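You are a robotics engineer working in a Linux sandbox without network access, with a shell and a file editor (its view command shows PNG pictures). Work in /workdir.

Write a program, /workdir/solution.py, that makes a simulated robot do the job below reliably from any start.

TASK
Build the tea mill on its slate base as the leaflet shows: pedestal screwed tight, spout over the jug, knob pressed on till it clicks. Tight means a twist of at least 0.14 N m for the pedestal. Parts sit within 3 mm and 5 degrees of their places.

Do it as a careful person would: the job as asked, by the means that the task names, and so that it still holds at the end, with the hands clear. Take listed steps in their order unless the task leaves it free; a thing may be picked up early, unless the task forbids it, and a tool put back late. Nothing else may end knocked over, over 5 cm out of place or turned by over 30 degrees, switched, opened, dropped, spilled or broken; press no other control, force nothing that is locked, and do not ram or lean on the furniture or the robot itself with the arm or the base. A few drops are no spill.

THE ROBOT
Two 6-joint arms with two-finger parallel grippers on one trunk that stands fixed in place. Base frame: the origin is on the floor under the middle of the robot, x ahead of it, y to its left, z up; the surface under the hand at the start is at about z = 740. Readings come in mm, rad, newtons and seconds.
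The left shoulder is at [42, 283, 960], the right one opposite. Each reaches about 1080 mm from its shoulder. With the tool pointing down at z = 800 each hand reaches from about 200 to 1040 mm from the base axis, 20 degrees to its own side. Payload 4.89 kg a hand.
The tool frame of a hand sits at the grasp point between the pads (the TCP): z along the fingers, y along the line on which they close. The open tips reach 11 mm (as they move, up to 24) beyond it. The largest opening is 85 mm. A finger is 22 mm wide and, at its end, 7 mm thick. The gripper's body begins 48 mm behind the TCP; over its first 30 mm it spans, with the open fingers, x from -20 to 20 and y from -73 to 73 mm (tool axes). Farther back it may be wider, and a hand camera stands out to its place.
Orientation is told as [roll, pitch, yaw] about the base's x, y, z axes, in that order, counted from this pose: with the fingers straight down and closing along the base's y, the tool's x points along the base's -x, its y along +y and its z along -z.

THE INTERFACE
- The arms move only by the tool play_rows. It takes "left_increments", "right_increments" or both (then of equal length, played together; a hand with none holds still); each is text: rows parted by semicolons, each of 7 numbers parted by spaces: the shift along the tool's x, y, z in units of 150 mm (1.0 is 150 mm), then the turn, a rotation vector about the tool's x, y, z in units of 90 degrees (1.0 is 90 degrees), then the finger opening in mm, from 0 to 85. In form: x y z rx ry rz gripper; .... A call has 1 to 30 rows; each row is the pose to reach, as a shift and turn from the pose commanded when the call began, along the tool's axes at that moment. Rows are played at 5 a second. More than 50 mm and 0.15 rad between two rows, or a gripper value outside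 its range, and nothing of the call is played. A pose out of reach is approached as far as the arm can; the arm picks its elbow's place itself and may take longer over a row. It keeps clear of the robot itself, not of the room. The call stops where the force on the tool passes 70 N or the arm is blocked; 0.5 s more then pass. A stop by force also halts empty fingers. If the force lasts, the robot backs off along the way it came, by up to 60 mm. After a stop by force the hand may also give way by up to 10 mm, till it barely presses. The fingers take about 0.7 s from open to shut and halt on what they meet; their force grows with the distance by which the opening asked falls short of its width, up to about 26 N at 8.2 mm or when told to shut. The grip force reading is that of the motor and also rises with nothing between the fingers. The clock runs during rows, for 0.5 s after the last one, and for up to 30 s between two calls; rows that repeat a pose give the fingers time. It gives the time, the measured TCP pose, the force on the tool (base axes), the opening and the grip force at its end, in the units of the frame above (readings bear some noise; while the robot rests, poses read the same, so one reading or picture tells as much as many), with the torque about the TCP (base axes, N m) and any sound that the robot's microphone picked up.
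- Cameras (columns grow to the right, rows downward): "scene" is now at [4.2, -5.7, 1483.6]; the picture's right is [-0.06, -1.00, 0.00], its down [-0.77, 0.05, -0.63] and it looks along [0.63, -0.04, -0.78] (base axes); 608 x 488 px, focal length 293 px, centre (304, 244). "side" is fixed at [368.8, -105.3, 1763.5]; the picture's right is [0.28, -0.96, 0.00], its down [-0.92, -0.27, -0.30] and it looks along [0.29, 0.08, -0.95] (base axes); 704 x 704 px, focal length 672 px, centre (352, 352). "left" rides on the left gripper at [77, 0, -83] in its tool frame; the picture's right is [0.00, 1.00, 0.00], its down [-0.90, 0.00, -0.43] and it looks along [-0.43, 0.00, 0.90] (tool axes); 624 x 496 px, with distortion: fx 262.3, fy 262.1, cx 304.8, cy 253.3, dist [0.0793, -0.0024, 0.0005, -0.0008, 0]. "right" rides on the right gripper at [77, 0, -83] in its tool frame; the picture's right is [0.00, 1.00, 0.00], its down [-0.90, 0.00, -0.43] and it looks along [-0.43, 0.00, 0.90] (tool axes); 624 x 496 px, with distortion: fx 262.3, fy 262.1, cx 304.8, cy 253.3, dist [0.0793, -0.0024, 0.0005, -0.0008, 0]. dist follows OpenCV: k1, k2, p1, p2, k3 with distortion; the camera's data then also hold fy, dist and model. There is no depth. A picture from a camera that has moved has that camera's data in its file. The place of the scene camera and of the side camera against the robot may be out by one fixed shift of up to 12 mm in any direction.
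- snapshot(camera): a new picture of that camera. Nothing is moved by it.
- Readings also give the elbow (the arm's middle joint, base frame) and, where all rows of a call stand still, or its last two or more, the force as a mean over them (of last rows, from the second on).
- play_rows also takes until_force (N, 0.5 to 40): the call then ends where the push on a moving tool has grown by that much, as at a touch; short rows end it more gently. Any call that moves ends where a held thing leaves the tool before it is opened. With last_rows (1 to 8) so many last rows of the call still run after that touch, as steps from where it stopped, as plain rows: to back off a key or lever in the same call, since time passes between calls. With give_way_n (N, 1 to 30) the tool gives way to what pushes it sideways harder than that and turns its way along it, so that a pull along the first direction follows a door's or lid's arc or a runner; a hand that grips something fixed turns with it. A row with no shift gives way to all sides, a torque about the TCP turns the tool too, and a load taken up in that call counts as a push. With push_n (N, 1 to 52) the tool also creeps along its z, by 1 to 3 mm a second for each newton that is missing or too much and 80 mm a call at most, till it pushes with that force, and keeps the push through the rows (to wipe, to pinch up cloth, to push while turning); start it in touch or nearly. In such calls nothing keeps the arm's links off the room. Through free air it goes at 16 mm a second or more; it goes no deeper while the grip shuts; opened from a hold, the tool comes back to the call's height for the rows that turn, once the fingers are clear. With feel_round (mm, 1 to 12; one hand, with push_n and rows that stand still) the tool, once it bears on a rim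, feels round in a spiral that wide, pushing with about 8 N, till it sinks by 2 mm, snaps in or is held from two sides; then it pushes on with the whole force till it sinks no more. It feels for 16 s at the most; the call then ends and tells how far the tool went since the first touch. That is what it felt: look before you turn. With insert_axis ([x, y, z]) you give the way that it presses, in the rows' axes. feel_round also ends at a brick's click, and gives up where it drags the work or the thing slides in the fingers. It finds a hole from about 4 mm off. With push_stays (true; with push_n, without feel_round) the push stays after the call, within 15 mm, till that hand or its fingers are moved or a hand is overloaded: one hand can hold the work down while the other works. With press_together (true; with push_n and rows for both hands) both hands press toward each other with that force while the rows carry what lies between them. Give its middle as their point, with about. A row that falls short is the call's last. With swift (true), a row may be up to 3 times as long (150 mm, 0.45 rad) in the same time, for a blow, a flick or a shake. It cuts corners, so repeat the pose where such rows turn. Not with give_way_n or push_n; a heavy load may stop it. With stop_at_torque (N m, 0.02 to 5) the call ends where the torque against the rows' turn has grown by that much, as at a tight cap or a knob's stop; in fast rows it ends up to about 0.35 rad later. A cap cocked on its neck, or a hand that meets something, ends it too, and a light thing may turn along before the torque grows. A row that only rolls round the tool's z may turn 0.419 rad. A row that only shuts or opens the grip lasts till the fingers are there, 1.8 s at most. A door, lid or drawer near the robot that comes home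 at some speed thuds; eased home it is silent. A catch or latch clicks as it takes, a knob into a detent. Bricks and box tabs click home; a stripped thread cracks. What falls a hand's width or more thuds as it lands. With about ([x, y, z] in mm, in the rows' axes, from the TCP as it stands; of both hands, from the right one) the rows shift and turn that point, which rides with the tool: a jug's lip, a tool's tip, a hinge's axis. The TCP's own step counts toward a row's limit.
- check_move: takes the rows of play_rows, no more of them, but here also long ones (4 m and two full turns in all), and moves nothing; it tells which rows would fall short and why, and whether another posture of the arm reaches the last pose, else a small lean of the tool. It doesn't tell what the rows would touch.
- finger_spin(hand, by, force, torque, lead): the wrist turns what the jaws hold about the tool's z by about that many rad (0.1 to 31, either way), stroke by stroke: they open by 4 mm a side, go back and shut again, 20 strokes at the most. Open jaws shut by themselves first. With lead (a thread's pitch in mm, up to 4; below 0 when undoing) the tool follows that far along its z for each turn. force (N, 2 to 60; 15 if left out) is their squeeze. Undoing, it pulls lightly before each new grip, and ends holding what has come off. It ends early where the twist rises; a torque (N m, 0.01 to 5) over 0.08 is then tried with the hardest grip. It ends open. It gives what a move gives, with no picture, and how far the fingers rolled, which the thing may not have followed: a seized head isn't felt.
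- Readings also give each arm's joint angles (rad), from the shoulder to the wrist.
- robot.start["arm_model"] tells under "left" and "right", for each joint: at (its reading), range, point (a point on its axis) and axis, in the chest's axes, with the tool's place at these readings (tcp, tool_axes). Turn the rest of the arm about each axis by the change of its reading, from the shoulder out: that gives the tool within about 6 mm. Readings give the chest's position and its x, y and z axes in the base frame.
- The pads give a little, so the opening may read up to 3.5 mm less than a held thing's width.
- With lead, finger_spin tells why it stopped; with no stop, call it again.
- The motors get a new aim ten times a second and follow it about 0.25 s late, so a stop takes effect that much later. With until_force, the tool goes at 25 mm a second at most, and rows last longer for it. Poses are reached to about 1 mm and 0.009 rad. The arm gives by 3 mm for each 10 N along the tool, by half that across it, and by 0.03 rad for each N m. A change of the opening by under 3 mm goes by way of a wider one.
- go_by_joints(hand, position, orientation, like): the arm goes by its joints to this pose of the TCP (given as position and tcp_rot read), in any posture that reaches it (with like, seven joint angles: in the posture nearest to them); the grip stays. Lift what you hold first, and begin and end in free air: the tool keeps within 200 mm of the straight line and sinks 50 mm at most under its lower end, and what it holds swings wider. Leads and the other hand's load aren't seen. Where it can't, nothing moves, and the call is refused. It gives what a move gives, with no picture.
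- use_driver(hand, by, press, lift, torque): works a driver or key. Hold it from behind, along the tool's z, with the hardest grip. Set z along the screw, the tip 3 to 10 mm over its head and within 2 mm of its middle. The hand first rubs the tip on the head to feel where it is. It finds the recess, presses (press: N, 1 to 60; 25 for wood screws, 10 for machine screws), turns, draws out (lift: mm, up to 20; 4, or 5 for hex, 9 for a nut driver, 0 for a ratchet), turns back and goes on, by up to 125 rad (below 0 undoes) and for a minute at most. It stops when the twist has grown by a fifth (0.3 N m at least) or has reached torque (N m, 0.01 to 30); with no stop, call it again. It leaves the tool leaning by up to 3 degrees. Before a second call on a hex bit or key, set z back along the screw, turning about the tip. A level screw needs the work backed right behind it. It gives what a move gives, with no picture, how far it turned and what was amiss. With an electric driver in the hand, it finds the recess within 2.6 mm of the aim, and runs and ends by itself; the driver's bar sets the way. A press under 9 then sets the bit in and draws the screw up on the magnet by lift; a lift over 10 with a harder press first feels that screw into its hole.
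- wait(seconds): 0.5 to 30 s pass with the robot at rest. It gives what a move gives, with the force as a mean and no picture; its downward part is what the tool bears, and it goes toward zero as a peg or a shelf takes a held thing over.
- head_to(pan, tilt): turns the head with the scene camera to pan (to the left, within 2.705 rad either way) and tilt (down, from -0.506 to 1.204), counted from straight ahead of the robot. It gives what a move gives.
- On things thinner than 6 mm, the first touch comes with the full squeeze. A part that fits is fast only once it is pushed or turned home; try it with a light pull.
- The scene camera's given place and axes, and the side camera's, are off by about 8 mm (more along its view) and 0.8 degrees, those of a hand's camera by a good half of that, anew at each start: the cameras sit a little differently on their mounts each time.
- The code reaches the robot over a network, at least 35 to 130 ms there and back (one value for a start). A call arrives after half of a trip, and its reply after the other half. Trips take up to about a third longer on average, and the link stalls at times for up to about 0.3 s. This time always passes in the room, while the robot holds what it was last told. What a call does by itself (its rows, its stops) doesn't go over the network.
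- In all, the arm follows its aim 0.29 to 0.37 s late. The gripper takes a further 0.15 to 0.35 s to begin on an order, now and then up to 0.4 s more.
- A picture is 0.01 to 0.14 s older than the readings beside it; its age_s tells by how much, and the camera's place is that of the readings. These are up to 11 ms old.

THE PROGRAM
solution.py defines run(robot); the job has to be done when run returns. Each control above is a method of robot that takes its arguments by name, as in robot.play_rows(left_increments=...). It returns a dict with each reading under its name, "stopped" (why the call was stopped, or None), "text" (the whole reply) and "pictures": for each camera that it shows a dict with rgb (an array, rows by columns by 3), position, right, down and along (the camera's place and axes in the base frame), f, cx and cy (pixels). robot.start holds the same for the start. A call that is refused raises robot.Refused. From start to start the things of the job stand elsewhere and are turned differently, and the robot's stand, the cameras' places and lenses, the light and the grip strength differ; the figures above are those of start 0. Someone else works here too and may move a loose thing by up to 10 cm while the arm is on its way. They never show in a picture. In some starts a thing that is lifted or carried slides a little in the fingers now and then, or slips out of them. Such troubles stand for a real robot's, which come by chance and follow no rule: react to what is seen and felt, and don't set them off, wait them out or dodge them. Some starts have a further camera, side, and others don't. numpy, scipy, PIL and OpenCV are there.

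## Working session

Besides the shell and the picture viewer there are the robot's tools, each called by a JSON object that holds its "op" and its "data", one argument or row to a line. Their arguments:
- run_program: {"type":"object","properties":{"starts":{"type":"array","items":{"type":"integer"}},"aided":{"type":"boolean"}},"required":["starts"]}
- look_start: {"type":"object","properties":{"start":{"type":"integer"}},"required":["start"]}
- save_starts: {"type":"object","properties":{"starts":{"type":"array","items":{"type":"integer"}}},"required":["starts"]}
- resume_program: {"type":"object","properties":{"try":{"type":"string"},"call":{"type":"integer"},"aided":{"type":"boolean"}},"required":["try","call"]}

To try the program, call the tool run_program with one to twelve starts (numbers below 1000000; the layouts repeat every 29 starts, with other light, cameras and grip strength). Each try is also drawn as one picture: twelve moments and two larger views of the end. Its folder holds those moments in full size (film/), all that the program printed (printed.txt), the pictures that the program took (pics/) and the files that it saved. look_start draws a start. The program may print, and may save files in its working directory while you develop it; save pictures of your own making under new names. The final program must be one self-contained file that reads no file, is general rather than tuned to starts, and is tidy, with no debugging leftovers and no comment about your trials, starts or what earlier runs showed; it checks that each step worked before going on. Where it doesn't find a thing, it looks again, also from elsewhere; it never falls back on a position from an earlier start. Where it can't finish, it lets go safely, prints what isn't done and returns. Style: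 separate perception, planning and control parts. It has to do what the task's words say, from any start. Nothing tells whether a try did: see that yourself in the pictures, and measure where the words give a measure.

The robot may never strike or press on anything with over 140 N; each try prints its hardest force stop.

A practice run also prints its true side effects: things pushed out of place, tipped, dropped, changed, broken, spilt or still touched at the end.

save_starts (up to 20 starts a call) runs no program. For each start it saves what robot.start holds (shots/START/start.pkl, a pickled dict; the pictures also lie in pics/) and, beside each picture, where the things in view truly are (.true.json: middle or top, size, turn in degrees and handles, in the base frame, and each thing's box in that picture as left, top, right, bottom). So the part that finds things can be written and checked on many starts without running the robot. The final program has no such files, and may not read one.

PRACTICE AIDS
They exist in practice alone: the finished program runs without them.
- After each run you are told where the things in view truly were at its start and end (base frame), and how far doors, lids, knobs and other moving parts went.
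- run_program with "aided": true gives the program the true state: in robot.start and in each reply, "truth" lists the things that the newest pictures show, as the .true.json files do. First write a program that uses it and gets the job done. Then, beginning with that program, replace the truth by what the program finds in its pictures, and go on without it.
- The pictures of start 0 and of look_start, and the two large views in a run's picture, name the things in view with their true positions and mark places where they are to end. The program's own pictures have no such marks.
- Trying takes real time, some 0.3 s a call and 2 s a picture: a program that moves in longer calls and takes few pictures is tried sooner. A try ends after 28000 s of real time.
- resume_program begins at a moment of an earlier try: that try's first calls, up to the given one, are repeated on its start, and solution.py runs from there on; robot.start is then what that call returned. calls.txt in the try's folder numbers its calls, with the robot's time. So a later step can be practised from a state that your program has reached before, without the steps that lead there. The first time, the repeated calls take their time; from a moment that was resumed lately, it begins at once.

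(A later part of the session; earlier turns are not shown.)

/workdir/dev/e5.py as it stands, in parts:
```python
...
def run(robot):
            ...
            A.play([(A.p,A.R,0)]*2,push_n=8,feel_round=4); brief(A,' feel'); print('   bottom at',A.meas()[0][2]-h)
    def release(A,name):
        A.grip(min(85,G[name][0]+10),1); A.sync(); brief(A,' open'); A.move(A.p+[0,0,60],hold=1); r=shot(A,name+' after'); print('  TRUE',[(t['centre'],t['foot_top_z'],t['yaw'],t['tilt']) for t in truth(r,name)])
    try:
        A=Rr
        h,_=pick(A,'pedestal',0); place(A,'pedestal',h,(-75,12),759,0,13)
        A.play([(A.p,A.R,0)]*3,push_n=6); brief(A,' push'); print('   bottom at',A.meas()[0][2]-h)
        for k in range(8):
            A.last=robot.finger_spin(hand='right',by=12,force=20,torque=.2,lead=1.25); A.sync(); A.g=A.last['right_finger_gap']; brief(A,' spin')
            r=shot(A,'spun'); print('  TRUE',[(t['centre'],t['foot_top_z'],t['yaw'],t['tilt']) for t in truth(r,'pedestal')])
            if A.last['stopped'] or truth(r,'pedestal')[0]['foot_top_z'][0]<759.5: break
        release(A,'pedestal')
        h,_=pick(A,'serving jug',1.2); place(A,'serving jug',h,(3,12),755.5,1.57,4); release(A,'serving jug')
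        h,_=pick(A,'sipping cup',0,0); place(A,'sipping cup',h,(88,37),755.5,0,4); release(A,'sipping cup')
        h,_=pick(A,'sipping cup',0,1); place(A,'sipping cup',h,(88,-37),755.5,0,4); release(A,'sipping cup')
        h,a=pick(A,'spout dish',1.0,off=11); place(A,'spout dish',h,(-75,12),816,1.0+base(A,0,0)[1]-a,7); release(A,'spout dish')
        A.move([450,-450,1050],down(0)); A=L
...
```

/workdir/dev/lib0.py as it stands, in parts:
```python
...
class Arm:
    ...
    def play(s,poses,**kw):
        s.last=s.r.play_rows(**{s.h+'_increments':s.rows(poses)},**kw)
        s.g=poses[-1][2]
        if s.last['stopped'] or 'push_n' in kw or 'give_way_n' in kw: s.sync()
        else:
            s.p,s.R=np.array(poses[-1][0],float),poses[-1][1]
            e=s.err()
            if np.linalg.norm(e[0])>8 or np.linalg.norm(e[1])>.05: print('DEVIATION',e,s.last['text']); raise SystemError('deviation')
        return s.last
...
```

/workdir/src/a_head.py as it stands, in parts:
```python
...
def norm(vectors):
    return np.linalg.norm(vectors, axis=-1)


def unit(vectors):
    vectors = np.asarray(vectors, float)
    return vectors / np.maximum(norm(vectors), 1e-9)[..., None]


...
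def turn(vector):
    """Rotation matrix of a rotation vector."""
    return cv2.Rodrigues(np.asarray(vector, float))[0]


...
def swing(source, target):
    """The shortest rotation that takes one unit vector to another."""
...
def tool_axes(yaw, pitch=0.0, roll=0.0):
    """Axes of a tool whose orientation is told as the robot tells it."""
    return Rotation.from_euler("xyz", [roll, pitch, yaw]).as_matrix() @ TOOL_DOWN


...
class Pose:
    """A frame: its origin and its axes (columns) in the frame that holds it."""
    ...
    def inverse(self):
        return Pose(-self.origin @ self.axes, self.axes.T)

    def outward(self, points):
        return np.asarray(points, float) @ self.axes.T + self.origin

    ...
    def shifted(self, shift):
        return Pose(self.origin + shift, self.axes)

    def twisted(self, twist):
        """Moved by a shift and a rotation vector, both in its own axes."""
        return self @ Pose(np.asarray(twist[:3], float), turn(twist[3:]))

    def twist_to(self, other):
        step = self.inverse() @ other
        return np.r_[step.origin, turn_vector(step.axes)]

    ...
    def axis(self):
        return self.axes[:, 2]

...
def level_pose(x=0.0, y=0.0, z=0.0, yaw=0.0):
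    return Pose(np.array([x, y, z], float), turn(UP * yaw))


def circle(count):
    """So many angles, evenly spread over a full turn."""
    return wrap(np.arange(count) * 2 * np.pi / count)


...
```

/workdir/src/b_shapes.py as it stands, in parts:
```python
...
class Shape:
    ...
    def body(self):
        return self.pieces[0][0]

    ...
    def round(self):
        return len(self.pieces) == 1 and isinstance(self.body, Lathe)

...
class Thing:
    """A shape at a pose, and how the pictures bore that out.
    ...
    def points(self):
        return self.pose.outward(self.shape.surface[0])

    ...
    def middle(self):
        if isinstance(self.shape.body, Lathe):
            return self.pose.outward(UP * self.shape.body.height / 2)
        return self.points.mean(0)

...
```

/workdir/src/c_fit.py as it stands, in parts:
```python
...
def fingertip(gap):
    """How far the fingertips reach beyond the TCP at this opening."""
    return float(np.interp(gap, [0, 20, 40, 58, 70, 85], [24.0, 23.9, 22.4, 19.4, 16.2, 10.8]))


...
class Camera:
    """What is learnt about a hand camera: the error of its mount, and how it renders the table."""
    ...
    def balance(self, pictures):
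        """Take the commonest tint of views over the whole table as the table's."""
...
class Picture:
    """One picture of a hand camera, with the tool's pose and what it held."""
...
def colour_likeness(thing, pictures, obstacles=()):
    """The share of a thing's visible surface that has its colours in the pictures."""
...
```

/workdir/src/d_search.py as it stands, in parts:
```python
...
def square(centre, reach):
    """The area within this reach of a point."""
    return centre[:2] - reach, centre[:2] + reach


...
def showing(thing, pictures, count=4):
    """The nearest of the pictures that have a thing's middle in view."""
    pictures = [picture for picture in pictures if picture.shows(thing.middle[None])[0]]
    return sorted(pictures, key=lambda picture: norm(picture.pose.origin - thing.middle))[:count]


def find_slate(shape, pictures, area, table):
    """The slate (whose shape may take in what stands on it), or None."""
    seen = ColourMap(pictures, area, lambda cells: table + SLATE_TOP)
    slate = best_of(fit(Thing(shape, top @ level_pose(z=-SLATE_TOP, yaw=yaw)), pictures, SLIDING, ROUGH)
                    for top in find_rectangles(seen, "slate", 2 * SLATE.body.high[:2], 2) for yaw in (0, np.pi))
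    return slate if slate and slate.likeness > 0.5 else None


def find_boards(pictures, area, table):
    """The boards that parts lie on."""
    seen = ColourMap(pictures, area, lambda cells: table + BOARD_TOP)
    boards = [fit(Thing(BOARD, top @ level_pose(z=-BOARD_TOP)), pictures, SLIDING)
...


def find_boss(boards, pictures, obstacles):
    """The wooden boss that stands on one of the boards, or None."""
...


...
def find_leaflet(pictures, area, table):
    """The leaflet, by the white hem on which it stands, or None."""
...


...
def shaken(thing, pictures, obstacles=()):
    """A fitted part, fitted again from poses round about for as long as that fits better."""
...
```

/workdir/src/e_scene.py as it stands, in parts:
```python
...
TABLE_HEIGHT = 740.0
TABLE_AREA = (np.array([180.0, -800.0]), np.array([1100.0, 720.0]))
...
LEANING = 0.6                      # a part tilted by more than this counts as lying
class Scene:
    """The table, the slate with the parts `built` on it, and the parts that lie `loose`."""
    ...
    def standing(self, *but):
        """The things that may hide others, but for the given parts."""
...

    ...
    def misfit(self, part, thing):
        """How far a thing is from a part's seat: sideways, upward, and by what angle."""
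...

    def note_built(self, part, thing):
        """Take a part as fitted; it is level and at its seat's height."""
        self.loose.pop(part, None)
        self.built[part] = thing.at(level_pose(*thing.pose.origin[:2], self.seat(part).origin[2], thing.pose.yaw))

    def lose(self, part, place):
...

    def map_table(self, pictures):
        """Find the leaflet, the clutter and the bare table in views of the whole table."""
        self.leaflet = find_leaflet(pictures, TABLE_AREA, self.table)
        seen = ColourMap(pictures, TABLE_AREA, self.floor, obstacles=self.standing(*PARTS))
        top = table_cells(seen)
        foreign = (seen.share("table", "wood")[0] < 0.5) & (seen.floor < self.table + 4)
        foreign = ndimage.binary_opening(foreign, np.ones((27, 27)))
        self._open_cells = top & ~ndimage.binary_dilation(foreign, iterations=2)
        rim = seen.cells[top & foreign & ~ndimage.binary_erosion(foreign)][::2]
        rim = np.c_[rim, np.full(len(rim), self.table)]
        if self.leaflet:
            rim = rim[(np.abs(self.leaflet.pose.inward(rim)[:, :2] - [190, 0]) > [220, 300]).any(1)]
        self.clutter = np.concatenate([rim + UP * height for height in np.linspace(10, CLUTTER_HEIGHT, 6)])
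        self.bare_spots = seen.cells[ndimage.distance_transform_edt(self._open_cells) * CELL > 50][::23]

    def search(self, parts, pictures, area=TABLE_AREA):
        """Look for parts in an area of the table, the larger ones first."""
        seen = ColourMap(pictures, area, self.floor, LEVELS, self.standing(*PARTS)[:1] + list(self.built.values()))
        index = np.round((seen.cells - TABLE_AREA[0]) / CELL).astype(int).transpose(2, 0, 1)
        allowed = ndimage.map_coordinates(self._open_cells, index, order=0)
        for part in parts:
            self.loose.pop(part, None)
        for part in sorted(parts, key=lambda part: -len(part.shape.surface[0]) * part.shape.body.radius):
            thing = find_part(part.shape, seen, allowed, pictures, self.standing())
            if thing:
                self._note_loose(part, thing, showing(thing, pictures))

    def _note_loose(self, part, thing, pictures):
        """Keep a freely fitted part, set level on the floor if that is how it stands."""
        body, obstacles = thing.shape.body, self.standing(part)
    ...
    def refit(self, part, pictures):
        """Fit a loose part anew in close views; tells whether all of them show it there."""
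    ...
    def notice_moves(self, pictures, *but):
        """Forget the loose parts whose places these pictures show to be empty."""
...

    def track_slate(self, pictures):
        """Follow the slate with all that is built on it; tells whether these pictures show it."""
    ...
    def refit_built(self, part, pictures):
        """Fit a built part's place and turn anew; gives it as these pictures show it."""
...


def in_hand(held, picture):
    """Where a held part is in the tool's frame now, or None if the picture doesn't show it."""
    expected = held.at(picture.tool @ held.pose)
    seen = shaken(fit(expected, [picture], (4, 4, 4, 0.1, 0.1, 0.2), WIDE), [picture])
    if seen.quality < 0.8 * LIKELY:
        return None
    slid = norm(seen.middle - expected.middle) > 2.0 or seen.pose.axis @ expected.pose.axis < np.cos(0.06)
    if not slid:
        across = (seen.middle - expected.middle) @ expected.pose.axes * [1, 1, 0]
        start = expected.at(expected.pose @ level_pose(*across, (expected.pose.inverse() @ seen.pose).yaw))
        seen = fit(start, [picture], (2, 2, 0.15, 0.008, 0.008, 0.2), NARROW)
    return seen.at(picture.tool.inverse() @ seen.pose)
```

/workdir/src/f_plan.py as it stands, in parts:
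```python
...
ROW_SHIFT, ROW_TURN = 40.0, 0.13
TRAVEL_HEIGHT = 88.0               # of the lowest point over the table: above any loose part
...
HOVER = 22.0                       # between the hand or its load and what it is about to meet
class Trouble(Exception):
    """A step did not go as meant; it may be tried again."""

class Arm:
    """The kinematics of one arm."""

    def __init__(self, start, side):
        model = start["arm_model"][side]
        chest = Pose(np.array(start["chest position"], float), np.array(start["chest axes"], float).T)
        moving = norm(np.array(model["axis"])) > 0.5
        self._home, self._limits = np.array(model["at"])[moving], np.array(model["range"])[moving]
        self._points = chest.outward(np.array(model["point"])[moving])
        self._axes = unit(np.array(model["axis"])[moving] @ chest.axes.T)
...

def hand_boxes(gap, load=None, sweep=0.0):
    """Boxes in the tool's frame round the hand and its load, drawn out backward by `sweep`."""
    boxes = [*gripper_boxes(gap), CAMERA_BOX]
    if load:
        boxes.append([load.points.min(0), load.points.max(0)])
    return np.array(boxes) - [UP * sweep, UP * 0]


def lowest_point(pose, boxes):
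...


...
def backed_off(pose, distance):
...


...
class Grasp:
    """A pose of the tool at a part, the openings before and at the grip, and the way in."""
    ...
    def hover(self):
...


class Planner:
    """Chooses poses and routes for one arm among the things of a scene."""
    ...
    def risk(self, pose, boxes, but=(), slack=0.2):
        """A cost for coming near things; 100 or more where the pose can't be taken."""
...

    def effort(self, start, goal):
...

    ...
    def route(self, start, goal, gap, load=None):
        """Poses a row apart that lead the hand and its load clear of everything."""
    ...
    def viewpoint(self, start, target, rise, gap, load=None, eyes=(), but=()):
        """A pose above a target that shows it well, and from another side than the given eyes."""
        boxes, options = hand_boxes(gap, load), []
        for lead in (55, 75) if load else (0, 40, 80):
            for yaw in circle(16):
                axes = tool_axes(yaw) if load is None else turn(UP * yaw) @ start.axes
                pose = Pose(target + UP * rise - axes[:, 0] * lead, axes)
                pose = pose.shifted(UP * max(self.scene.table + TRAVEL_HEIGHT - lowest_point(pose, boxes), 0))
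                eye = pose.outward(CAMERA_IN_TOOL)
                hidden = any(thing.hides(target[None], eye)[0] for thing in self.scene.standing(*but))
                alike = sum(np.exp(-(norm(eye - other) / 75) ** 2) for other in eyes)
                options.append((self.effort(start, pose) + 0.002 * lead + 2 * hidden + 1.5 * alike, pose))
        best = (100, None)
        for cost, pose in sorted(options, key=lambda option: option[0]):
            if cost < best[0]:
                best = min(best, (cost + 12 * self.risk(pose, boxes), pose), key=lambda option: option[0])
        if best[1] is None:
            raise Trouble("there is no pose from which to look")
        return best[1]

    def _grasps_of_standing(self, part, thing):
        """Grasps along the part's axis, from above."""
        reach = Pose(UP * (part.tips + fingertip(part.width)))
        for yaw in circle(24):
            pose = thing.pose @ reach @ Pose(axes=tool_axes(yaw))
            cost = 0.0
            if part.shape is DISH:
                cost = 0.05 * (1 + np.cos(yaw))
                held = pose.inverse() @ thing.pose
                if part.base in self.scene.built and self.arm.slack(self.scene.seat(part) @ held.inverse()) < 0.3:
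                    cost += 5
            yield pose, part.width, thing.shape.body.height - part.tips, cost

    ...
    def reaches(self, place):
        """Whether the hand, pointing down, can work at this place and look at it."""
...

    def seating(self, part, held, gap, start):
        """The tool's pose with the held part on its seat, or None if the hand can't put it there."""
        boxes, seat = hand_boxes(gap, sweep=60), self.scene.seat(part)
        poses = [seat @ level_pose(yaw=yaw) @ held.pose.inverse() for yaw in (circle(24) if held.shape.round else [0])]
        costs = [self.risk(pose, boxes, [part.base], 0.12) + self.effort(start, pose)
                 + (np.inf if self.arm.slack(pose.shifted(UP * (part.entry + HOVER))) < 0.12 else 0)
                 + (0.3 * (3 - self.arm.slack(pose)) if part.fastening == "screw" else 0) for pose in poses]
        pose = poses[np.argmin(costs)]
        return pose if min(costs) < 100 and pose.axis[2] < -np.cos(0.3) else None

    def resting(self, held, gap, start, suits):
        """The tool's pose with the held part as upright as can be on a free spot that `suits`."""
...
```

View /workdir/start0/pics/000_side.png

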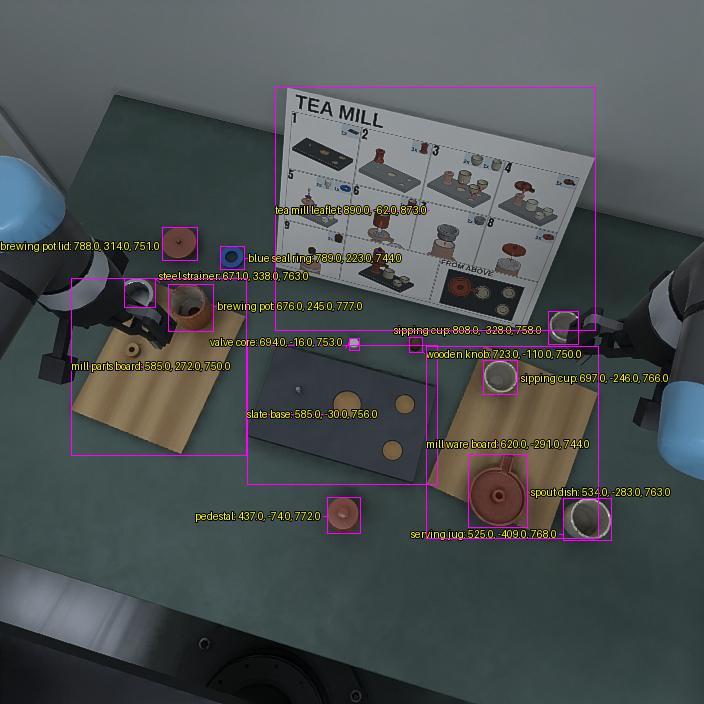

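```bash
cd /workdir && cat > src/g_control.py <<'EOF'
# =============================================================================
# Control: moving a hand, gripping, touching and turning
# =============================================================================

ROW_UNITS = np.array([150.0] * 3 + [np.pi / 2] * 3)
CALL_ROWS, CALL_TURN = 30, 2.6
WIDEST = 85.0
TOUCH = 4.0
THREAD_PITCH = 1.25
TIGHT = 0.2                        # N m, with a margin over the 0.14 that is asked


class Dropped(Trouble):
    """The held part has left the fingers."""


class Hand:
    """One arm with its gripper and its camera. What it holds is `held`, in the tool's frame.

    Rows are counted from the measured pose, so each call makes up for the error of the last.
    """

    def __init__(self, robot, side, scene):
        self.robot, self.side = robot, side
        self.arm = Arm(robot.start, side)
        self.planner = Planner(scene, self.arm)
        self.camera = Camera()
        self.held = None
        self.sounds = []
        self._read(robot.start)
        self._opening = self._grip_width = min(self.gap, WIDEST)

    def _read(self, reply):
        roll, pitch, yaw = reply[f"{self.side}_tcp_rot"]
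        self.pose = Pose(np.array(reply[f"{self.side}_position"], float), tool_axes(yaw, pitch, roll))
        self.gap = float(reply[f"{self.side}_finger_gap"])
        self.sounds += [line for line in reply.get("text", "").splitlines() if line.startswith("heard")]

    def _call(self, control, **arguments):
        """Use one of the robot's controls; gives why it stopped, or an empty text."""
        try:
            reply = getattr(self.robot, control)(**arguments)
        except self.robot.Refused as refusal:
            raise Trouble(f"the robot refused a move: {refusal}") from refusal
        self._read(reply)
        stop = reply["stopped"] or ""
        if self.held and ("left the tool" in stop or self.gap < self._grip_width / 2):
            self.held = None
            raise Dropped("it slipped out of the fingers")
        return stop

    def _play(self, poses, **options):
        rows = [np.r_[self.pose.twist_to(pose) / ROW_UNITS, self._opening] for pose in poses]
        text = "; ".join(" ".join(f"{value:.5f}" for value in row) for row in rows)
        return self._call("play_rows", **{f"{self.side}_increments": text}, **options)

    @property
    def load(self):
        """What the hand holds, in the base frame."""
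        return self.held and self.held.at(self.pose @ self.held.pose)

    def follow(self, poses):
        """Go through poses that lie a row apart, in free air, and come to rest."""
        poses = [*poses, *poses[-1:]]
        while poses:
            poses = self.arm.glide(self.pose, poses[0], 46)[:-1] + poses
            near = [norm(self.pose.twist_to(pose)[3:]) < CALL_TURN for pose in poses[:CALL_ROWS]] + [False]
            rows, poses = poses[:near.index(False)], poses[near.index(False):]
            stop = self._play(rows)
            error = self.pose.twist_to(rows[-1])
            if stop or norm(error[:3]) > 20 or norm(error[3:]) > 0.1:
                raise Trouble(f"the arm didn't get there: {stop or 'it fell short'}")

    def glide(self, goal, step=ROW_SHIFT):
        self.follow(self.arm.glide(self.pose, goal, step))

    def travel(self, goal, opening=None):
        """Go to a pose by a clear route; empty fingers take the given opening on the way."""
        poses = self.planner.route(self.pose, goal, max(self.gap, opening or 0), self.held)
        self._opening = opening or self._opening
        self.follow(poses)

    def settle(self, goal):
        """Make up for what the last move missed."""
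        for _ in range(4):
            error = self.pose.twist_to(goal)
            if norm(error * [1, 1, 0.4, 50, 50, 25]) < 0.55:
                return
            if self._play([self.pose.twisted(0.8 * error)]):
                raise Trouble("the hand met something")

    def advance(self, goal, step, force=TOUCH):
        """Go straight toward a pose till the tool touches something."""
        step = max(step, norm(goal.origin - self.pose.origin) / CALL_ROWS)
        self._play(self.arm.glide(self.pose, goal, step), until_force=force)

    def withdraw(self, distance):
        self.glide(backed_off(self.pose, distance), 10)

    def press(self, force, **options):
        self._play([self.pose] * 4, push_n=force, **options)

    def open(self, opening):
        """Let go; gives what was held, in the base frame."""
        load, self.held, self._opening = self.load, None, min(opening, WIDEST)
        self._play([self.pose])
        return load and load.at(load.pose)

    def grip(self, thing, width):
        """Shut the fingers on a thing, which they draw into their middle."""
        self._opening = 0.0
        self._play([self.pose])
        if abs(self.gap - width) > 4.5:
            raise Trouble("the fingers didn't shut on it")
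        held = thing.at(self.pose.inverse() @ thing.pose)
        axes = swing(held.pose.axis, unit(held.pose.axis * [1, 0, 1])) @ held.pose.axes
        self.held = held.at(Pose(held.middle * [1, 0, 1] - axes[:, 2] * held.shape.body.height / 2, axes))
        self._grip_width = self.gap

    def spin(self, angle):
        """Turn what lies between the fingers along its thread; tells whether it came tight."""
        self.held = None
        stop = self._call("finger_spin", hand=self.side, by=angle, force=20, torque=TIGHT,
                          lead=np.sign(angle) * THREAD_PITCH)
        self._opening = min(self.gap, WIDEST)
        return "rose to the torque" in stop

    def picture(self):
        """Take a picture; it also tells how a held part sits in the fingers now."""
        shot = self.robot.snapshot(camera=self.side)["pictures"][self.side]
        picture = Picture(shot, self.camera, self.pose, self.gap)
        if self.held:
            self.held = in_hand(self.held, picture) or self.held
            picture.held = self.load
        return picture


EOF
cat > src/h_job.py <<'EOF'
# =============================================================================
# The job
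# =============================================================================

ATTEMPTS = 8
FINGER_ROOM = 9.0                  # how much wider than a part the fingers open to let it go


class Builder:
    """Builds the mill with one hand at a time, the other one parked."""

    def __init__(self, robot):
        self.scene = Scene()
        self.hands = [Hand(robot, side, self.scene) for side in ("left", "right")]
        self.hand = self.hands[0]

    # --- Looking ---------------------------------------------------------------

    def use(self, hand):
        if hand is not self.hand:
            self.park()
            self.hand = hand
        return hand

    def park(self):
        self.hand.travel(parking(self.hand.arm), WIDEST)

    def look_at(self, target, rise, count=1, eyes=(), but=()):
        """Pictures of a target from so many sides, other than those of the given eyes."""
        hand, pictures = self.hand, []
        for _ in range(count):
            seen_from = [*eyes, *(picture.pose.origin for picture in pictures)]
            hand.travel(hand.planner.viewpoint(hand.pose, target, rise, hand.gap, hand.held, seen_from, but))
            pictures.append(hand.picture())
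        return pictures

    def scan_table(self, offset=0.0):
        """Pictures of the whole table, from both hands."""
        pictures = []
        for hand in self.hands:
            hand.glide(parking(hand.arm))
        for hand in self.hands:
            for pose in scanning(hand.arm, offset):
                hand.glide(pose)
                pictures.append(hand.picture())
            hand.glide(parking(hand.arm))
        return pictures

    def view_slate(self):
        """The slate, and close pictures from all round that agree on where it is."""
        for _ in range(3):
            pictures = []
            for pose in self.hand.planner.views_of_slate(self.hand.pose, self.hand.gap):
                self.hand.travel(pose)
                pictures.append(self.hand.picture())
            slate = find_slate(SLATE, pictures, square(self.scene.slate.middle, 260), self.scene.table)
            if slate and min(colour_likeness(slate, [picture]) for picture in pictures) > 0.85 * slate.likeness:
                return slate, pictures
            self.scene.slate = find_slate(SLATE, pictures[-1:], TABLE_AREA, self.scene.table) or self.scene.slate
        raise Trouble("the slate doesn't show clearly")

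    def survey(self):
        """Find the slate, calibrate the cameras on it, and find the parts."""
        for offset in (0, 50, -50):
            pictures = self.scan_table(offset)
            for hand in self.hands:
                hand.camera.balance([picture for picture in pictures if picture.camera is hand.camera])
            if self.scene.lay_out(pictures):
                break
        else:
            raise Trouble("the slate isn't to be seen")
        sightings = [(self.scene.slate, pictures)]
        for hand in self.hands:
            self.use(hand)
            sightings.append(self.view_slate())
        self.scene.calibrate([hand.camera for hand in self.hands], sightings, pictures)
        self.scene.map_table(pictures)
        self.scene.search(PARTS, pictures)

    def look_round(self, part):
        """Look for a part round about where it was last seen."""
        place = np.r_[self.scene.last_seen.pop(part)[:2], self.scene.table]
        self.use(min(self.hands, key=lambda hand: norm(hand.arm.shoulder - place) - 150 * (hand is self.hand)))
        pictures = self.look_at(place, 190, 4)
        self.scene.notice_moves(pictures)
        self.scene.track_slate(pictures)
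        self.scene.search([part], pictures, square(place, 220))

    def locate(self, part, attempt):
        """Find again the parts that have gone astray; for this one, search the whole table if need be."""
        for stray in list(self.scene.last_seen):
            self.look_round(stray)
        if part not in self.scene.loose:
            self.park()
            pictures = self.scan_table(50 * (attempt % 3 - 1))
            self.scene.track_slate(showing(self.scene.slate, pictures))
            self.scene.search([other for other in PARTS if other not in self.scene.built], pictures)
        if part not in self.scene.loose:
            raise Trouble("it isn't to be seen")

    def confirm(self, part, pictures):
        self.scene.notice_moves(pictures, part)
        if not self.scene.refit(part, pictures):
            self.scene.lose(part, self.scene.loose[part].middle)
            raise Trouble("it isn't where it was")

    # --- Taking and setting down ---------------------------------------------------

    def best_grasp(self, part):
        grasp = self.hand.planner.grasp(part, self.hand.pose)
        if grasp.cost >= 100:
            raise Trouble("the fingers can't get at it")
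        return grasp

    def choose_hand(self, part):
        def cost(hand):
            distance = norm(self.scene.loose[part].middle - hand.arm.shoulder)
            return (hand.planner.grasp(part, hand.pose).cost + distance / 500 + 0.1 * (hand is not self.hand)
                    + 20 * (not hand.planner.reaches(self.scene.seat(part).origin)))
        return self.use(min(self.hands, key=cost))

    def pick_up(self, part):
        """Look at a loose part from two sides, take it and lift it."""
        hand = self.choose_hand(part)
        eye = hand.planner.grasp(part, hand.pose).hover.outward(CAMERA_IN_TOOL)
        pictures = self.look_at(self.scene.loose[part].middle, 110, eyes=[eye], but=[part])
        self.confirm(part, pictures)
        grasp = self.best_grasp(part)
        hand.travel(grasp.hover, grasp.opening)
        self.confirm(part, pictures + [hand.picture()])
        grasp = self.best_grasp(part)
        hand.travel(grasp.hover, grasp.opening)
        hand.settle(grasp.hover)
        hand.advance(grasp.pose, 5)
        try:
            if norm(hand.pose.origin - grasp.pose.origin) > 3.5:
                raise Trouble("the fingers met something on the way to it")
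            hand.settle(grasp.pose)
            hand.grip(self.scene.loose[part], grasp.width)
        except Trouble:
            hand.open(grasp.opening)
            hand.glide(grasp.hover, 10)
            raise
        del self.scene.loose[part]
        hand.glide(hand.pose.shifted(UP * (grasp.depth + 10)), 10)

    def let_go(self, part):
        """Open the fingers and draw them clear of the part."""
        hand = self.hand
        depth = fingertip(hand.gap) - hand.held.points[:, 2].min()
        self.scene.loose[part] = hand.open(hand.gap + FINGER_ROOM)
        hand.withdraw(depth + HOVER)

    def set_down(self, part):
        """Stand the held part on a free spot from where it can be taken to its seat."""
        hand, seat = self.hand, self.scene.seat(part).origin
        able = [other.planner for other in self.hands if other.planner.reaches(seat)]

        def suits(place):
            return any(planner.reaches(place) for planner in able)

        hand.picture()
        for _ in range(3):
            goal = hand.planner.resting(hand.held, hand.gap, hand.pose, suits)
            planned = hand.held
            hand.travel(goal.shifted(UP * HOVER))
            hand.picture()
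            if planned.pose.axis @ hand.held.pose.axis > np.cos(0.1):
                hand.advance(goal.shifted(-UP * 8), 3)
                if hand.load.points[:, 2].min() < self.scene.table + 8:
                    return self.let_go(part)
                self.scene.rule_out(hand.load.middle)
                hand.glide(hand.pose.shifted(UP * HOVER), 10)
        raise Trouble("it can't be set down")

    # --- Fitting ---------------------------------------------------------------------

    def sight_seat(self, part, pictures):
        """Bring the slate and the part below up to date; gives the tool's pose with the part seated."""
        hand, scene = self.hand, self.scene
        if not scene.track_slate(pictures):
            pictures = self.look_at(scene.slate.middle, 260, 2)
            if not scene.track_slate(pictures):
                raise Trouble("the slate isn't where it was")
        if part.base:
            scene.refit_built(part.base, pictures)
        goal = hand.planner.seating(part, hand.held, hand.gap, hand.pose)
        if goal is None:
            raise Trouble("the hand can't put it on its seat")
        return goal

    def aim(self, part):
        """Bring the held part just over its seat; gives the tool's pose with the part seated."""
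        hand, seat = self.hand, self.scene.seat(part)
        rise = part.entry + 45 + hand.held.points[:, 2].max()
        pictures = self.look_at(seat.origin, rise, but=[part.base])
        goal = self.sight_seat(part, pictures)
        for _ in range(4):
            hand.travel(goal.shifted(UP * (part.entry + HOVER)))
            pictures = [*pictures, hand.picture()]
            former, goal = goal, self.sight_seat(part, pictures)
            if norm(former.twist_to(goal) * [1, 1, 1, 50, 50, 25]) < 4:
                mouth = goal.shifted(UP * (part.entry + 3))
                hand.glide(mouth, 8)
                hand.settle(mouth)
                return goal
            pictures = pictures[-1:]
        raise Trouble("its seat doesn't keep still")

    def insert(self, part):
        """Lower the held part till it bears on its seat."""
        hand = self.hand
        allowed = 7.0 if part.fastening == "screw" else max(2.0, 0.45 * part.entry)
        for feel in (False, False, True):
            goal = self.aim(part)
            hand.advance(goal.shifted(-UP * 4), 3)
            if feel and (hand.pose.origin - goal.origin)[2] > allowed:
                hand.press(8, feel_round=3)
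            if (hand.pose.origin - goal.origin)[2] <= allowed:
                return
            hand.glide(Pose(np.r_[hand.pose.origin[:2], goal.origin[2] + part.entry + HOVER], hand.pose.axes), 10)
        raise Trouble("it doesn't go onto its seat")

    def inspect(self, part):
        """Look at a part that was let go on its seat; tells whether it sits right."""
        pictures = [self.hand.picture()]
        pictures += self.look_at(self.scene.loose[part].middle, 100, eyes=[pictures[0].pose.origin], but=[part])
        self.scene.track_slate(pictures)
        return self.scene.check_seated(part, pictures)

    def screw_tight(self, part):
        """Screw the held part down its stud till it is tight and sits on the slate."""
        hand = self.hand
        self.scene.loose[part] = self.scene.loose.get(part) or hand.load
        hand.press(6)
        for _ in range(3):
            tight = any(hand.spin(12) for _ in range(4))
            grip = hand.pose
            hand.withdraw(part.shape.body.height - part.tips + HOVER)
            self.scene.loose[part] = Thing(part.shape, self.scene.seat(part))
            if self.inspect(part) and tight:
                return True
            thing = self.scene.built.pop(part, None) or self.scene.loose.get(part)
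            if thing is None or self.scene.misfit(part, thing)[0] > 3:
                return False
            self.scene.loose[part] = thing
            grip = Pose(thing.pose.origin + UP * (part.tips + fingertip(part.width)), tool_axes(0))
            hand.travel(backed_off(grip, 45), part.width + 18)
            hand.settle(backed_off(grip, 45))
            hand.advance(grip, 5)
            if tight:
                hand.spin(-4)
        raise Stuck("it doesn't screw down tight")

    def snap_on(self):
        """Press the held part on; tells whether it clicked."""
        for force in (8, 14, 20):
            if not any("snap" in sound for sound in self.hand.sounds):
                self.hand.press(force)
        return any("snap" in sound for sound in self.hand.sounds)

    def put_on(self, part):
        """Fit the held part and check it."""
        self.hand.sounds.clear()
        self.insert(part)
        if part.fastening == "screw":
            done = self.screw_tight(part)
        else:
            fast = part.fastening != "snap" or self.snap_on()
            self.let_go(part)
            done = self.inspect(part)
            if done and not fast:
                self.scene.loose[part] = self.scene.built.pop(part)
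                raise Trouble("it didn't click")
        if not done:
            raise Trouble("it doesn't sit right")

    # --- The steps ---------------------------------------------------------------------

    def persist(self, part, finished):
        """Handle a part, starting anew after each trouble, till `finished` holds."""
        for attempt in range(ATTEMPTS):
            try:
                if self.hand.held:
                    self.set_down(part)
                if finished():
                    return
                self.locate(part, attempt)
                lying = self.scene.loose[part].pose.tilt > LEANING
                self.pick_up(part)
                if lying or not self.hand.planner.reaches(self.scene.seat(part).origin):
                    self.set_down(part)
                else:
                    self.put_on(part)
            except Dropped as trouble:
                print(f"{part.name}: {trouble}")
                self.scene.lose(part, self.hand.pose.origin)
                self.hand.open(self.hand.gap + 60)
                self.hand.withdraw(40)
            except Trouble as trouble:
                print(f"{part.name}: {trouble}")
        if not finished():
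            raise Stuck(f"the {part.name} couldn't be fitted")

    def align_spout(self):
        """Check that the spout is over the jug, and nudge it there if it has turned."""
        scene, part = self.scene, next(part for part in PARTS if part.shape is DISH)
        for tries_left in range(3, -1, -1):
            pictures = self.look_at(scene.built[part].pose.outward([55, 0, 22]), 150, 2, but=[part])
            scene.track_slate(pictures)
            if scene.misfit(part, scene.refit_built(part, pictures))[2] < 0.04:
                return
            if not tries_left:
                raise Stuck("the spout isn't over the jug")
            pinches = {hand: hand.planner.spout_pinch(part, hand.pose) for hand in self.hands}
            hand = self.use(min(pinches, key=lambda hand: pinches[hand].cost))
            pinch = pinches[hand]
            if pinch.cost < 100:
                hand.travel(pinch.hover, pinch.opening)
                hand.settle(pinch.hover)
                hand.advance(pinch.pose, 5)
                hand.settle(pinch.pose)
                hand.open(pinch.width)
                hand.open(pinch.opening)
                hand.glide(pinch.hover, 10)

    def build(self):
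        scene = self.scene
        self.survey()
        for part in PARTS:
            if part in scene.loose and scene.loose[part].pose.tilt > LEANING:
                self.persist(part, lambda: part in scene.built
                             or part in scene.loose and scene.loose[part].pose.tilt < LEANING)
        for part in PARTS:
            self.persist(part, lambda: part in scene.built)
        self.align_spout()

    def finish(self):
        """Leave the hands empty and clear, and tell what is missing."""
        missing = [part for part in PARTS if part not in self.scene.built]
        try:
            if self.hand.held:
                self.set_down(missing[0])
            if self.scene.slate:
                self.park()
        except Trouble as trouble:
            print(f"The hand couldn't be cleared: {trouble}")
        if missing:
            print("Not fitted:", ", ".join(part.name for part in missing))


def run(robot):
    builder = Builder(robot)
    try:
        builder.build()
        print("The tea mill is built.")
    except (Trouble, Stuck) as trouble:
        print(f"The job isn't done: {trouble}.")
    finally:
        builder.finish()
EOF
python3 - <<'EOF'
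import re
p='/workdir/src/f_plan.py'; s=open(p).read()
s=s.replace('''class Arm:
    """The kinematics''','''class Stuck(Exception):
    """A step can't be done."""


class Arm:
    """The kinematics''')
s=s.replace('''def hand_boxes(gap''','''def overhead(arm, x, y):
    """A pose high over the table, with y counted toward the arm's own side."""
    return Pose(np.array([x, y * np.sign(arm.shoulder[1]), TABLE_HEIGHT + 270]), tool_axes(0))


def parking(arm):
    return overhead(arm, 400, 540)


def scanning(arm, offset):
    """Poses from which the camera sees the arm's half of the table."""
    return [overhead(arm, x - abs(offset) / 2, y + offset)
            for x, y in ((570, 390), (720, 390), (720, 130), (570, 130), (420, 130), (420, 390))]


def hand_boxes(gap''')
s=s.replace('''        boxes, options = hand_boxes(gap, load), []
        for lead in (55, 75) if load else (0, 40, 80):
            for yaw in circle(16):
                axes = tool_axes(yaw) if load is None else turn(UP * yaw) @ start.axes
''','''        boxes, options = hand_boxes(gap, load), []
        upright = swing(start.axes @ load.pose.axis, UP) @ start.axes if load else tool_axes(0)
        for lead in (55, 75) if load else (0, 40, 80):
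            for yaw in circle(16):
                axes = turn(UP * yaw) @ upright
''')
s=s.replace('''    def _grasps_of_standing(''','''    def views_of_slate(self, start, gap):
        """Close views of the slate from several sides and slants, as calibration needs them."""
        boxes, side = hand_boxes(gap), np.sign(self.arm.shoulder[1])
        sight, poses = unit([-0.24, 0, 0.97]), []
        for yaw, pitch, distance in ((1.5, 0.25, 180), (0, 0.2, 170), (0, -0.25, 200), (-1.5, 0, 190)):
            axes = tool_axes(side * yaw, pitch)
            pose = Pose(self.scene.slate.middle - axes @ (CAMERA_IN_TOOL + sight * distance), axes)
            pose = pose.shifted(UP * max(self.scene.table + TRAVEL_HEIGHT + 8 - lowest_point(pose, boxes), 0))
            poses += [pose] if self.risk(pose, boxes) < 1 else []
        return poses

    def _grasps_of_standing(''')
s=s.replace('''        poses = [seat @ level_pose(yaw=yaw) @ held.pose.inverse() for yaw in (circle(24) if held.shape.round else [0])]
''','''        yaws = (seat.inverse() @ start @ held.pose).yaw + circle(24) if held.shape.round else [0]
        poses = [seat @ level_pose(yaw=yaw) @ held.pose.inverse() for yaw in yaws]
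''')
s=s.rstrip()+'''

    def spout_pinch(self, dish, start):
        """A grasp astride of where the spout should be: shut, the fingers push it there."""
        seat, width = self.scene.seat(dish), 13.0
        opening = min(width + 20 + 130 * self.scene.misfit(dish, self.scene.built[dish])[2], 80)
        boxes = np.concatenate([hand_boxes(gap, sweep=HOVER) for gap in (opening, width)])
        pinches = []
        for lean in (0.15, 0.3, 0.45):
            for yaw in (0, np.pi):
                axes = turn([0, lean, 0]) @ tool_axes(yaw)
                pose = seat @ Pose([57, 0, 14] - axes[:, 2] * fingertip(width), axes)
                cost = self.risk(pose, boxes, [dish]) + self.effort(start, pose) + lean
                pinches.append(Grasp(pose, opening, width, 10, cost))
        return min(pinches, key=lambda pinch: pinch.cost)


'''
s=s.replace("def views_of_slate(self, start, gap)","def views_of_slate(self, gap)")
open(p,'w').write(s)

p='/workdir/src/h_job.py'; s=open(p).read()
s=s.replace("views_of_slate(self.hand.pose, self.hand.gap)","views_of_slate(self.hand.gap)")
open(p,'w').write(s)

p='/workdir/src/e_scene.py'; s=open(p).read()
s=s.replace('''    def map_table(self, pictures):
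        """Find the leaflet, the clutter and the bare table in views of the whole table."""
        self.leaflet = find_leaflet(pictures, TABLE_AREA, self.table)
''','''    def rule_out(self, place):
        """Take note that the table isn't bare here."""
        self.bare_spots = self.bare_spots[norm(self.bare_spots - place[:2]) > 70]

    def lay_out(self, pictures):
        """Find the slate, the boards and the leaflet in views of the whole table; tells if the slate is there."""
        self.slate = find_slate(SLATE, pictures, TABLE_AREA, self.table)
        self.boards = find_boards(pictures, TABLE_AREA, self.table)
        self.leaflet = find_leaflet(pictures, TABLE_AREA, self.table)
        return self.slate is not None

    def calibrate(self, cameras, slates, pictures):
        """Calibrate on sightings of the slate, the newest last, and on the boards in views of the whole table."""
        self.table, things = calibrate(cameras, slates + [(board, pictures) for board in self.boards], self.table)
        self.slate, *self.boards = things[len(slates) - 1:]
        if self.leaflet:
            lowered = self.leaflet.pose.shifted(UP * (self.table - self.leaflet.pose.origin[2]))
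            self.leaflet = fit(self.leaflet.at(lowered), pictures, SLIDING)

    def map_table(self, pictures):
        """Find the clutter and the bare table in views of the whole table."""
''')
s=s.replace('''                self._note_loose(part, thing, showing(thing, pictures))

''','''                self._note_loose(part, thing, showing(thing, pictures))
        self.boss = self.boss or find_boss(self.boards, pictures, self.standing())

''')
s=s.replace('''

def in_hand(''','''
    def check_seated(self, part, pictures):
        """Fit a part that was let go on its seat, and take it as built if it sits right."""
        obstacles = self.standing(part)
        thing = shaken(fit(self.loose[part], pictures, FREE, WIDE, obstacles), pictures, obstacles)
        aside, above, angle = self.misfit(part, thing)
        if thing.quality < 0.8 * LIKELY:
            self.lose(part, thing.middle)
        elif aside < 2.6 and abs(above) < 1.8 and angle < 0.05 + 0.8 / part.shape.body.radius:
            self.note_built(part, thing)
        else:
            self.loose[part] = thing
        return part in self.built


def in_hand(''')
open(p,'w').write(s)

p='/workdir/src/g_control.py'; s=open(p).read()
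s=s.replace("        return load and load.at(load.pose)\n","        return load\n")
open(p,'w').write(s)
EOF
```

```text
(no output)
```

```bash
cd /workdir && python3 - <<'EOF'
p='/workdir/src/h_job.py'; s=open(p).read()
a=s.index("    def screw_tight("); b=s.index("    # --- The steps")
s=s[:a]+'''    def screw_tight(self, part):
        """Screw the part between the fingers down its stud; tells whether it came tight."""
        hand = self.hand
        self.scene.loose[part] = Thing(part.shape, self.scene.seat(part))
        tight = any(hand.spin(12) for _ in range(4))
        hand.withdraw(part.shape.body.height - part.tips + HOVER)
        return tight

    def snap_on(self):
        """Press the held part on; tells whether it clicked."""
        for force in (8, 14, 20):
            if not self.hand.heard("snap"):
                self.hand.press(force)
        return self.hand.heard("snap")

    def fasten(self, part):
        """Make fast the held part, which bears on its seat, let it go and check it."""
        if part.fastening == "screw":
            fast = self.screw_tight(part)
        else:
            fast = part.fastening != "snap" or self.snap_on()
            self.let_go(part)
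        if not self.inspect(part):
            raise Trouble("it doesn't sit right")
        if not fast:
            self.scene.loose[part] = self.scene.built.pop(part)
            raise Trouble("it didn't come fast")

    def handle(self, part):
        """Take a loose part one step on: upright, within reach of its seat, or onto it."""
        lying, threaded = self.scene.loose[part].pose.tilt > LEANING, self.scene.on_thread(part)
        grasp = self.take_hold(part)
        hand = self.hand
        if threaded:
            hand.spin(-4)
            return self.fasten(part)
        hand.glide(hand.pose.shifted(UP * (grasp.depth + 10)), 10)
        if lying or not hand.planner.reaches(self.scene.seat(part).origin):
            return self.set_down(part)
        hand.sounds.clear()
        self.insert(part)
        if part.fastening == "screw":
            hand.press(6)
        self.fasten(part)

'''+s[b:]
s=s.replace('''                lying = self.scene.loose[part].pose.tilt > LEANING
                self.pick_up(part)
                if lying or not self.hand.planner.reaches(self.scene.seat(part).origin):
                    self.set_down(part)
                else:
                    self.put_on(part)
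''','''                self.handle(part)
''')
s=s.replace('''    def pick_up(self, part):
        """Look at a loose part from two sides, take it and lift it."""''','''    def take_hold(self, part):
        """Look at a loose part from two sides and shut the fingers on it; gives the grasp."""''')
s=s.replace('''        del self.scene.loose[part]
        hand.glide(hand.pose.shifted(UP * (grasp.depth + 10)), 10)
''','''        del self.scene.loose[part]
        return grasp
''')
open(p,'w').write(s)
p='/workdir/src/g_control.py'; s=open(p).read()
s=s.replace('''    @property
    def load(self):''','''    def heard(self, sound):
        return any(sound in line for line in self.sounds)

    @property
    def load(self):''')
open(p,'w').write(s)
p='/workdir/src/e_scene.py'; s=open(p).read()
s=s.replace('''    def note_built(''','''    def on_thread(self, part):
        """Whether a loose part has been started on its stud."""
        aside, above, _ = self.misfit(part, self.loose[part])
        return part.fastening == "screw" and aside < 3 and above < 4

    def note_built(''')
open(p,'w').write(s)
EOF
cat > dev/tail.py <<'EOF'


# ---- dev logging ----
import pickle as _pk, time as _tm, functools as _ft
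np.set_printoptions(precision=2, suppress=True, linewidth=200)
_KEY={'pedestal':PEDESTAL,'serving jug':JUG,'sipping cup':CUP,'spout dish':DISH,'blue seal ring':RING,'valve core':CORE,'brewing pot':POT,'steel strainer':STRAINER,'brewing pot lid':LID,'wooden knob':KNOB,'slate base':SLATE}
_ST={'n':0,'clock':0,'truth':None,'log':[],'f':None}
def _say(*a):
    print(f"[{_ST['n']} {_ST['clock']:.0f}s]",*a,file=_ST['f'],flush=True)
def _desc(t):
    if t is None: return 'None'
    s=f"{t.shape.name} {t.middle.round(1)} foot {t.pose.origin[2]:.1f} tilt {np.degrees(t.pose.tilt):.1f} yaw {np.degrees(t.pose.yaw):.1f} s {t.support:.2f} l {t.likeness:.2f}"
    tt=[x for x in _ST['truth'] or [] if _KEY.get(x['name']) is t.shape]
    if tt:
        c=t.middle+(11*t.pose.axes[:,0] if t.shape is DISH else 0)
        x=min(tt,key=lambda x:norm(c-x['centre'])); s+=f" | err {(c-x['centre']).round(1)} tilt {x['tilt']} yaw {x['yaw']}"
    return s
class _Proxy:
    def __init__(s,r): s._r=r; s.start=r.start; s.Refused=r.Refused
    def __getattr__(s,name):
        def call(**k):
            try: r=getattr(s._r,name)(**k)
            except s._r.Refused as e:
                _ST['n']+=1; _ST['log'].append((name,k,('refused',str(e)))); _say('REFUSED',e); raise
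            _ST['n']+=1; _ST['clock']=r.get('clock',_ST['clock'])
            if name=='snapshot' and r.get('truth'): _ST['truth']=r['truth']
            q=dict(r); q['pictures']={c:{a:b for a,b in p.items() if a!='rgb'} for c,p in (r.get('pictures') or {}).items()}
            _ST['log'].append((name,k,q))
            ex=[l for l in r['text'].split('\n') if l.startswith(('heard','fingers rolled','the right tool','the left tool'))]
            if r.get('stopped') or ex or 'push_n' in k:
                h='left' if 'left_increments' in k or k.get('hand')=='left' else 'right'
                _say('   ',name,{a:b for a,b in k.items() if 'incr' not in a},(r['stopped'] or '')[:110],ex,r[h+'_position'],'F',r[h+'_wrist_force'],'gap',r[h+'_finger_gap'])
            return r
        return call
def _wrap(cls,name,after=None,before=None):
    f=getattr(cls,name)
    @_ft.wraps(f)
    def g(s,*a,**k):
        if before: _say(before(s,*a))
        r=f(s,*a,**k)
        if after: _say(after(s,r,*a))
        return r
    setattr(cls,name,g)
_wrap(Scene,'search',after=lambda s,r,parts,*a:'search\n'+'\n'.join('      '+p.name+': '+_desc(s.loose.get(p)) for p in parts))
_wrap(Scene,'calibrate',after=lambda s,r,cams,*a:f'table {s.table:.2f} boards {len(s.boards)} leaflet {s.leaflet is not None} '+_desc(s.slate)+' '+str([c.error*[1,1,1,1e3,1e3,1e3] for c in cams]))
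_wrap(Scene,'refit',after=lambda s,r,p,pics:f'  refit {r} '+_desc(s.loose.get(p)))
_wrap(Scene,'lose',after=lambda s,r,p,pl:f'  LOSE {p.name} {pl}')
_wrap(Scene,'track_slate',after=lambda s,r,pics:f'  slate {r} {s.slate.pose.origin} {np.degrees(s.slate.pose.yaw):.2f}')
_wrap(Scene,'refit_built',after=lambda s,r,p,pics:'  base '+_desc(r))
_mis=Scene.misfit
def _cs(s,part,pictures,_f=Scene.check_seated):
    got=[]
    Scene.misfit=lambda s,p,t:(got.append((_mis(s,p,t),t)),got[-1][0])[1]
    r=_f(s,part,pictures); Scene.misfit=_mis
    _say('  CHECK',r,np.array(got[-1][0])*[1,1,57.3] if got else '',_desc(got[-1][1]) if got else '')
    return r
Scene.check_seated=_cs
_wrap(Builder,'handle',before=lambda s,p:'HANDLE '+p.name)
_wrap(Builder,'set_down',before=lambda s,p:'SET DOWN '+p.name)
_wrap(Builder,'look_round',before=lambda s,p:'LOOK ROUND '+p.name)
_wrap(Builder,'take_hold',after=lambda s,g,p:f'  held by {s.hand.side} cost {g.cost:.2f} gap {s.hand.gap} at {s.hand.held.pose.origin} axis {s.hand.held.pose.axis}')
_wrap(Builder,'aim',after=lambda s,g,p:f'  aimed {g.origin} off {s.hand.pose.origin-g.origin}')
_wrap(Builder,'fasten',before=lambda s,p:f'  FASTEN foot off {s.hand.load.pose.origin-s.scene.seat(p).origin if s.hand.held else None}')
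_ih=in_hand
def in_hand(held,pic):
    r=_ih(held,pic)
    _say('  in hand',None if r is None else f'{(r.pose.origin-held.pose.origin)} dtilt {np.degrees(np.arccos(min(1,r.pose.axis@held.pose.axis))):.1f} gap {pic.boxes[0,0,1]*2:.1f} '+_desc(r.at(pic.tool@r.pose)))
    return r
_print=print
def print(*a,**k):
    if 'file' not in k: _say('PRINT',*a)
    _print(*a,**k)
_run=run
def run(robot,logname='log.txt',dump=True):
    _ST['f']=open(logname,'w'); t0=_tm.process_time()
    try: _run(_Proxy(robot))
    finally:
        _say('cpu',round(_tm.process_time()-t0))
        st=dict(robot.start); st.pop('pictures',None)
        if dump: _pk.dump((st,_ST['log']),open('replies.pkl','wb'))
EOF
cat > build.sh <<'EOF'
#!/bin/bash
# ./build.sh [dev]
cd /workdir
cat src/[a-z]_*.py > solution.py
[ "$1" = dev ] && cat dev/tail.py >> solution.py
python3 -c "import runpy; runpy.run_path('solution.py')" && wc -l solution.py
EOF
chmod +x build.sh; ./build.sh dev; tail -c 200 src/f_plan.py; tail -c 100 src/e_scene.py
```

```text
2051 solution.py
st = self.risk(pose, boxes, [dish]) + self.effort(start, pose) + lean
                pinches.append(Grasp(pose, opening, width, 10, cost))
        return min(pinches, key=lambda pinch: pinch.cost)


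, (2, 2, 0.15, 0.008, 0.008, 0.2), NARROW)
    return seen.at(picture.tool.inverse() @ seen.pose)
```

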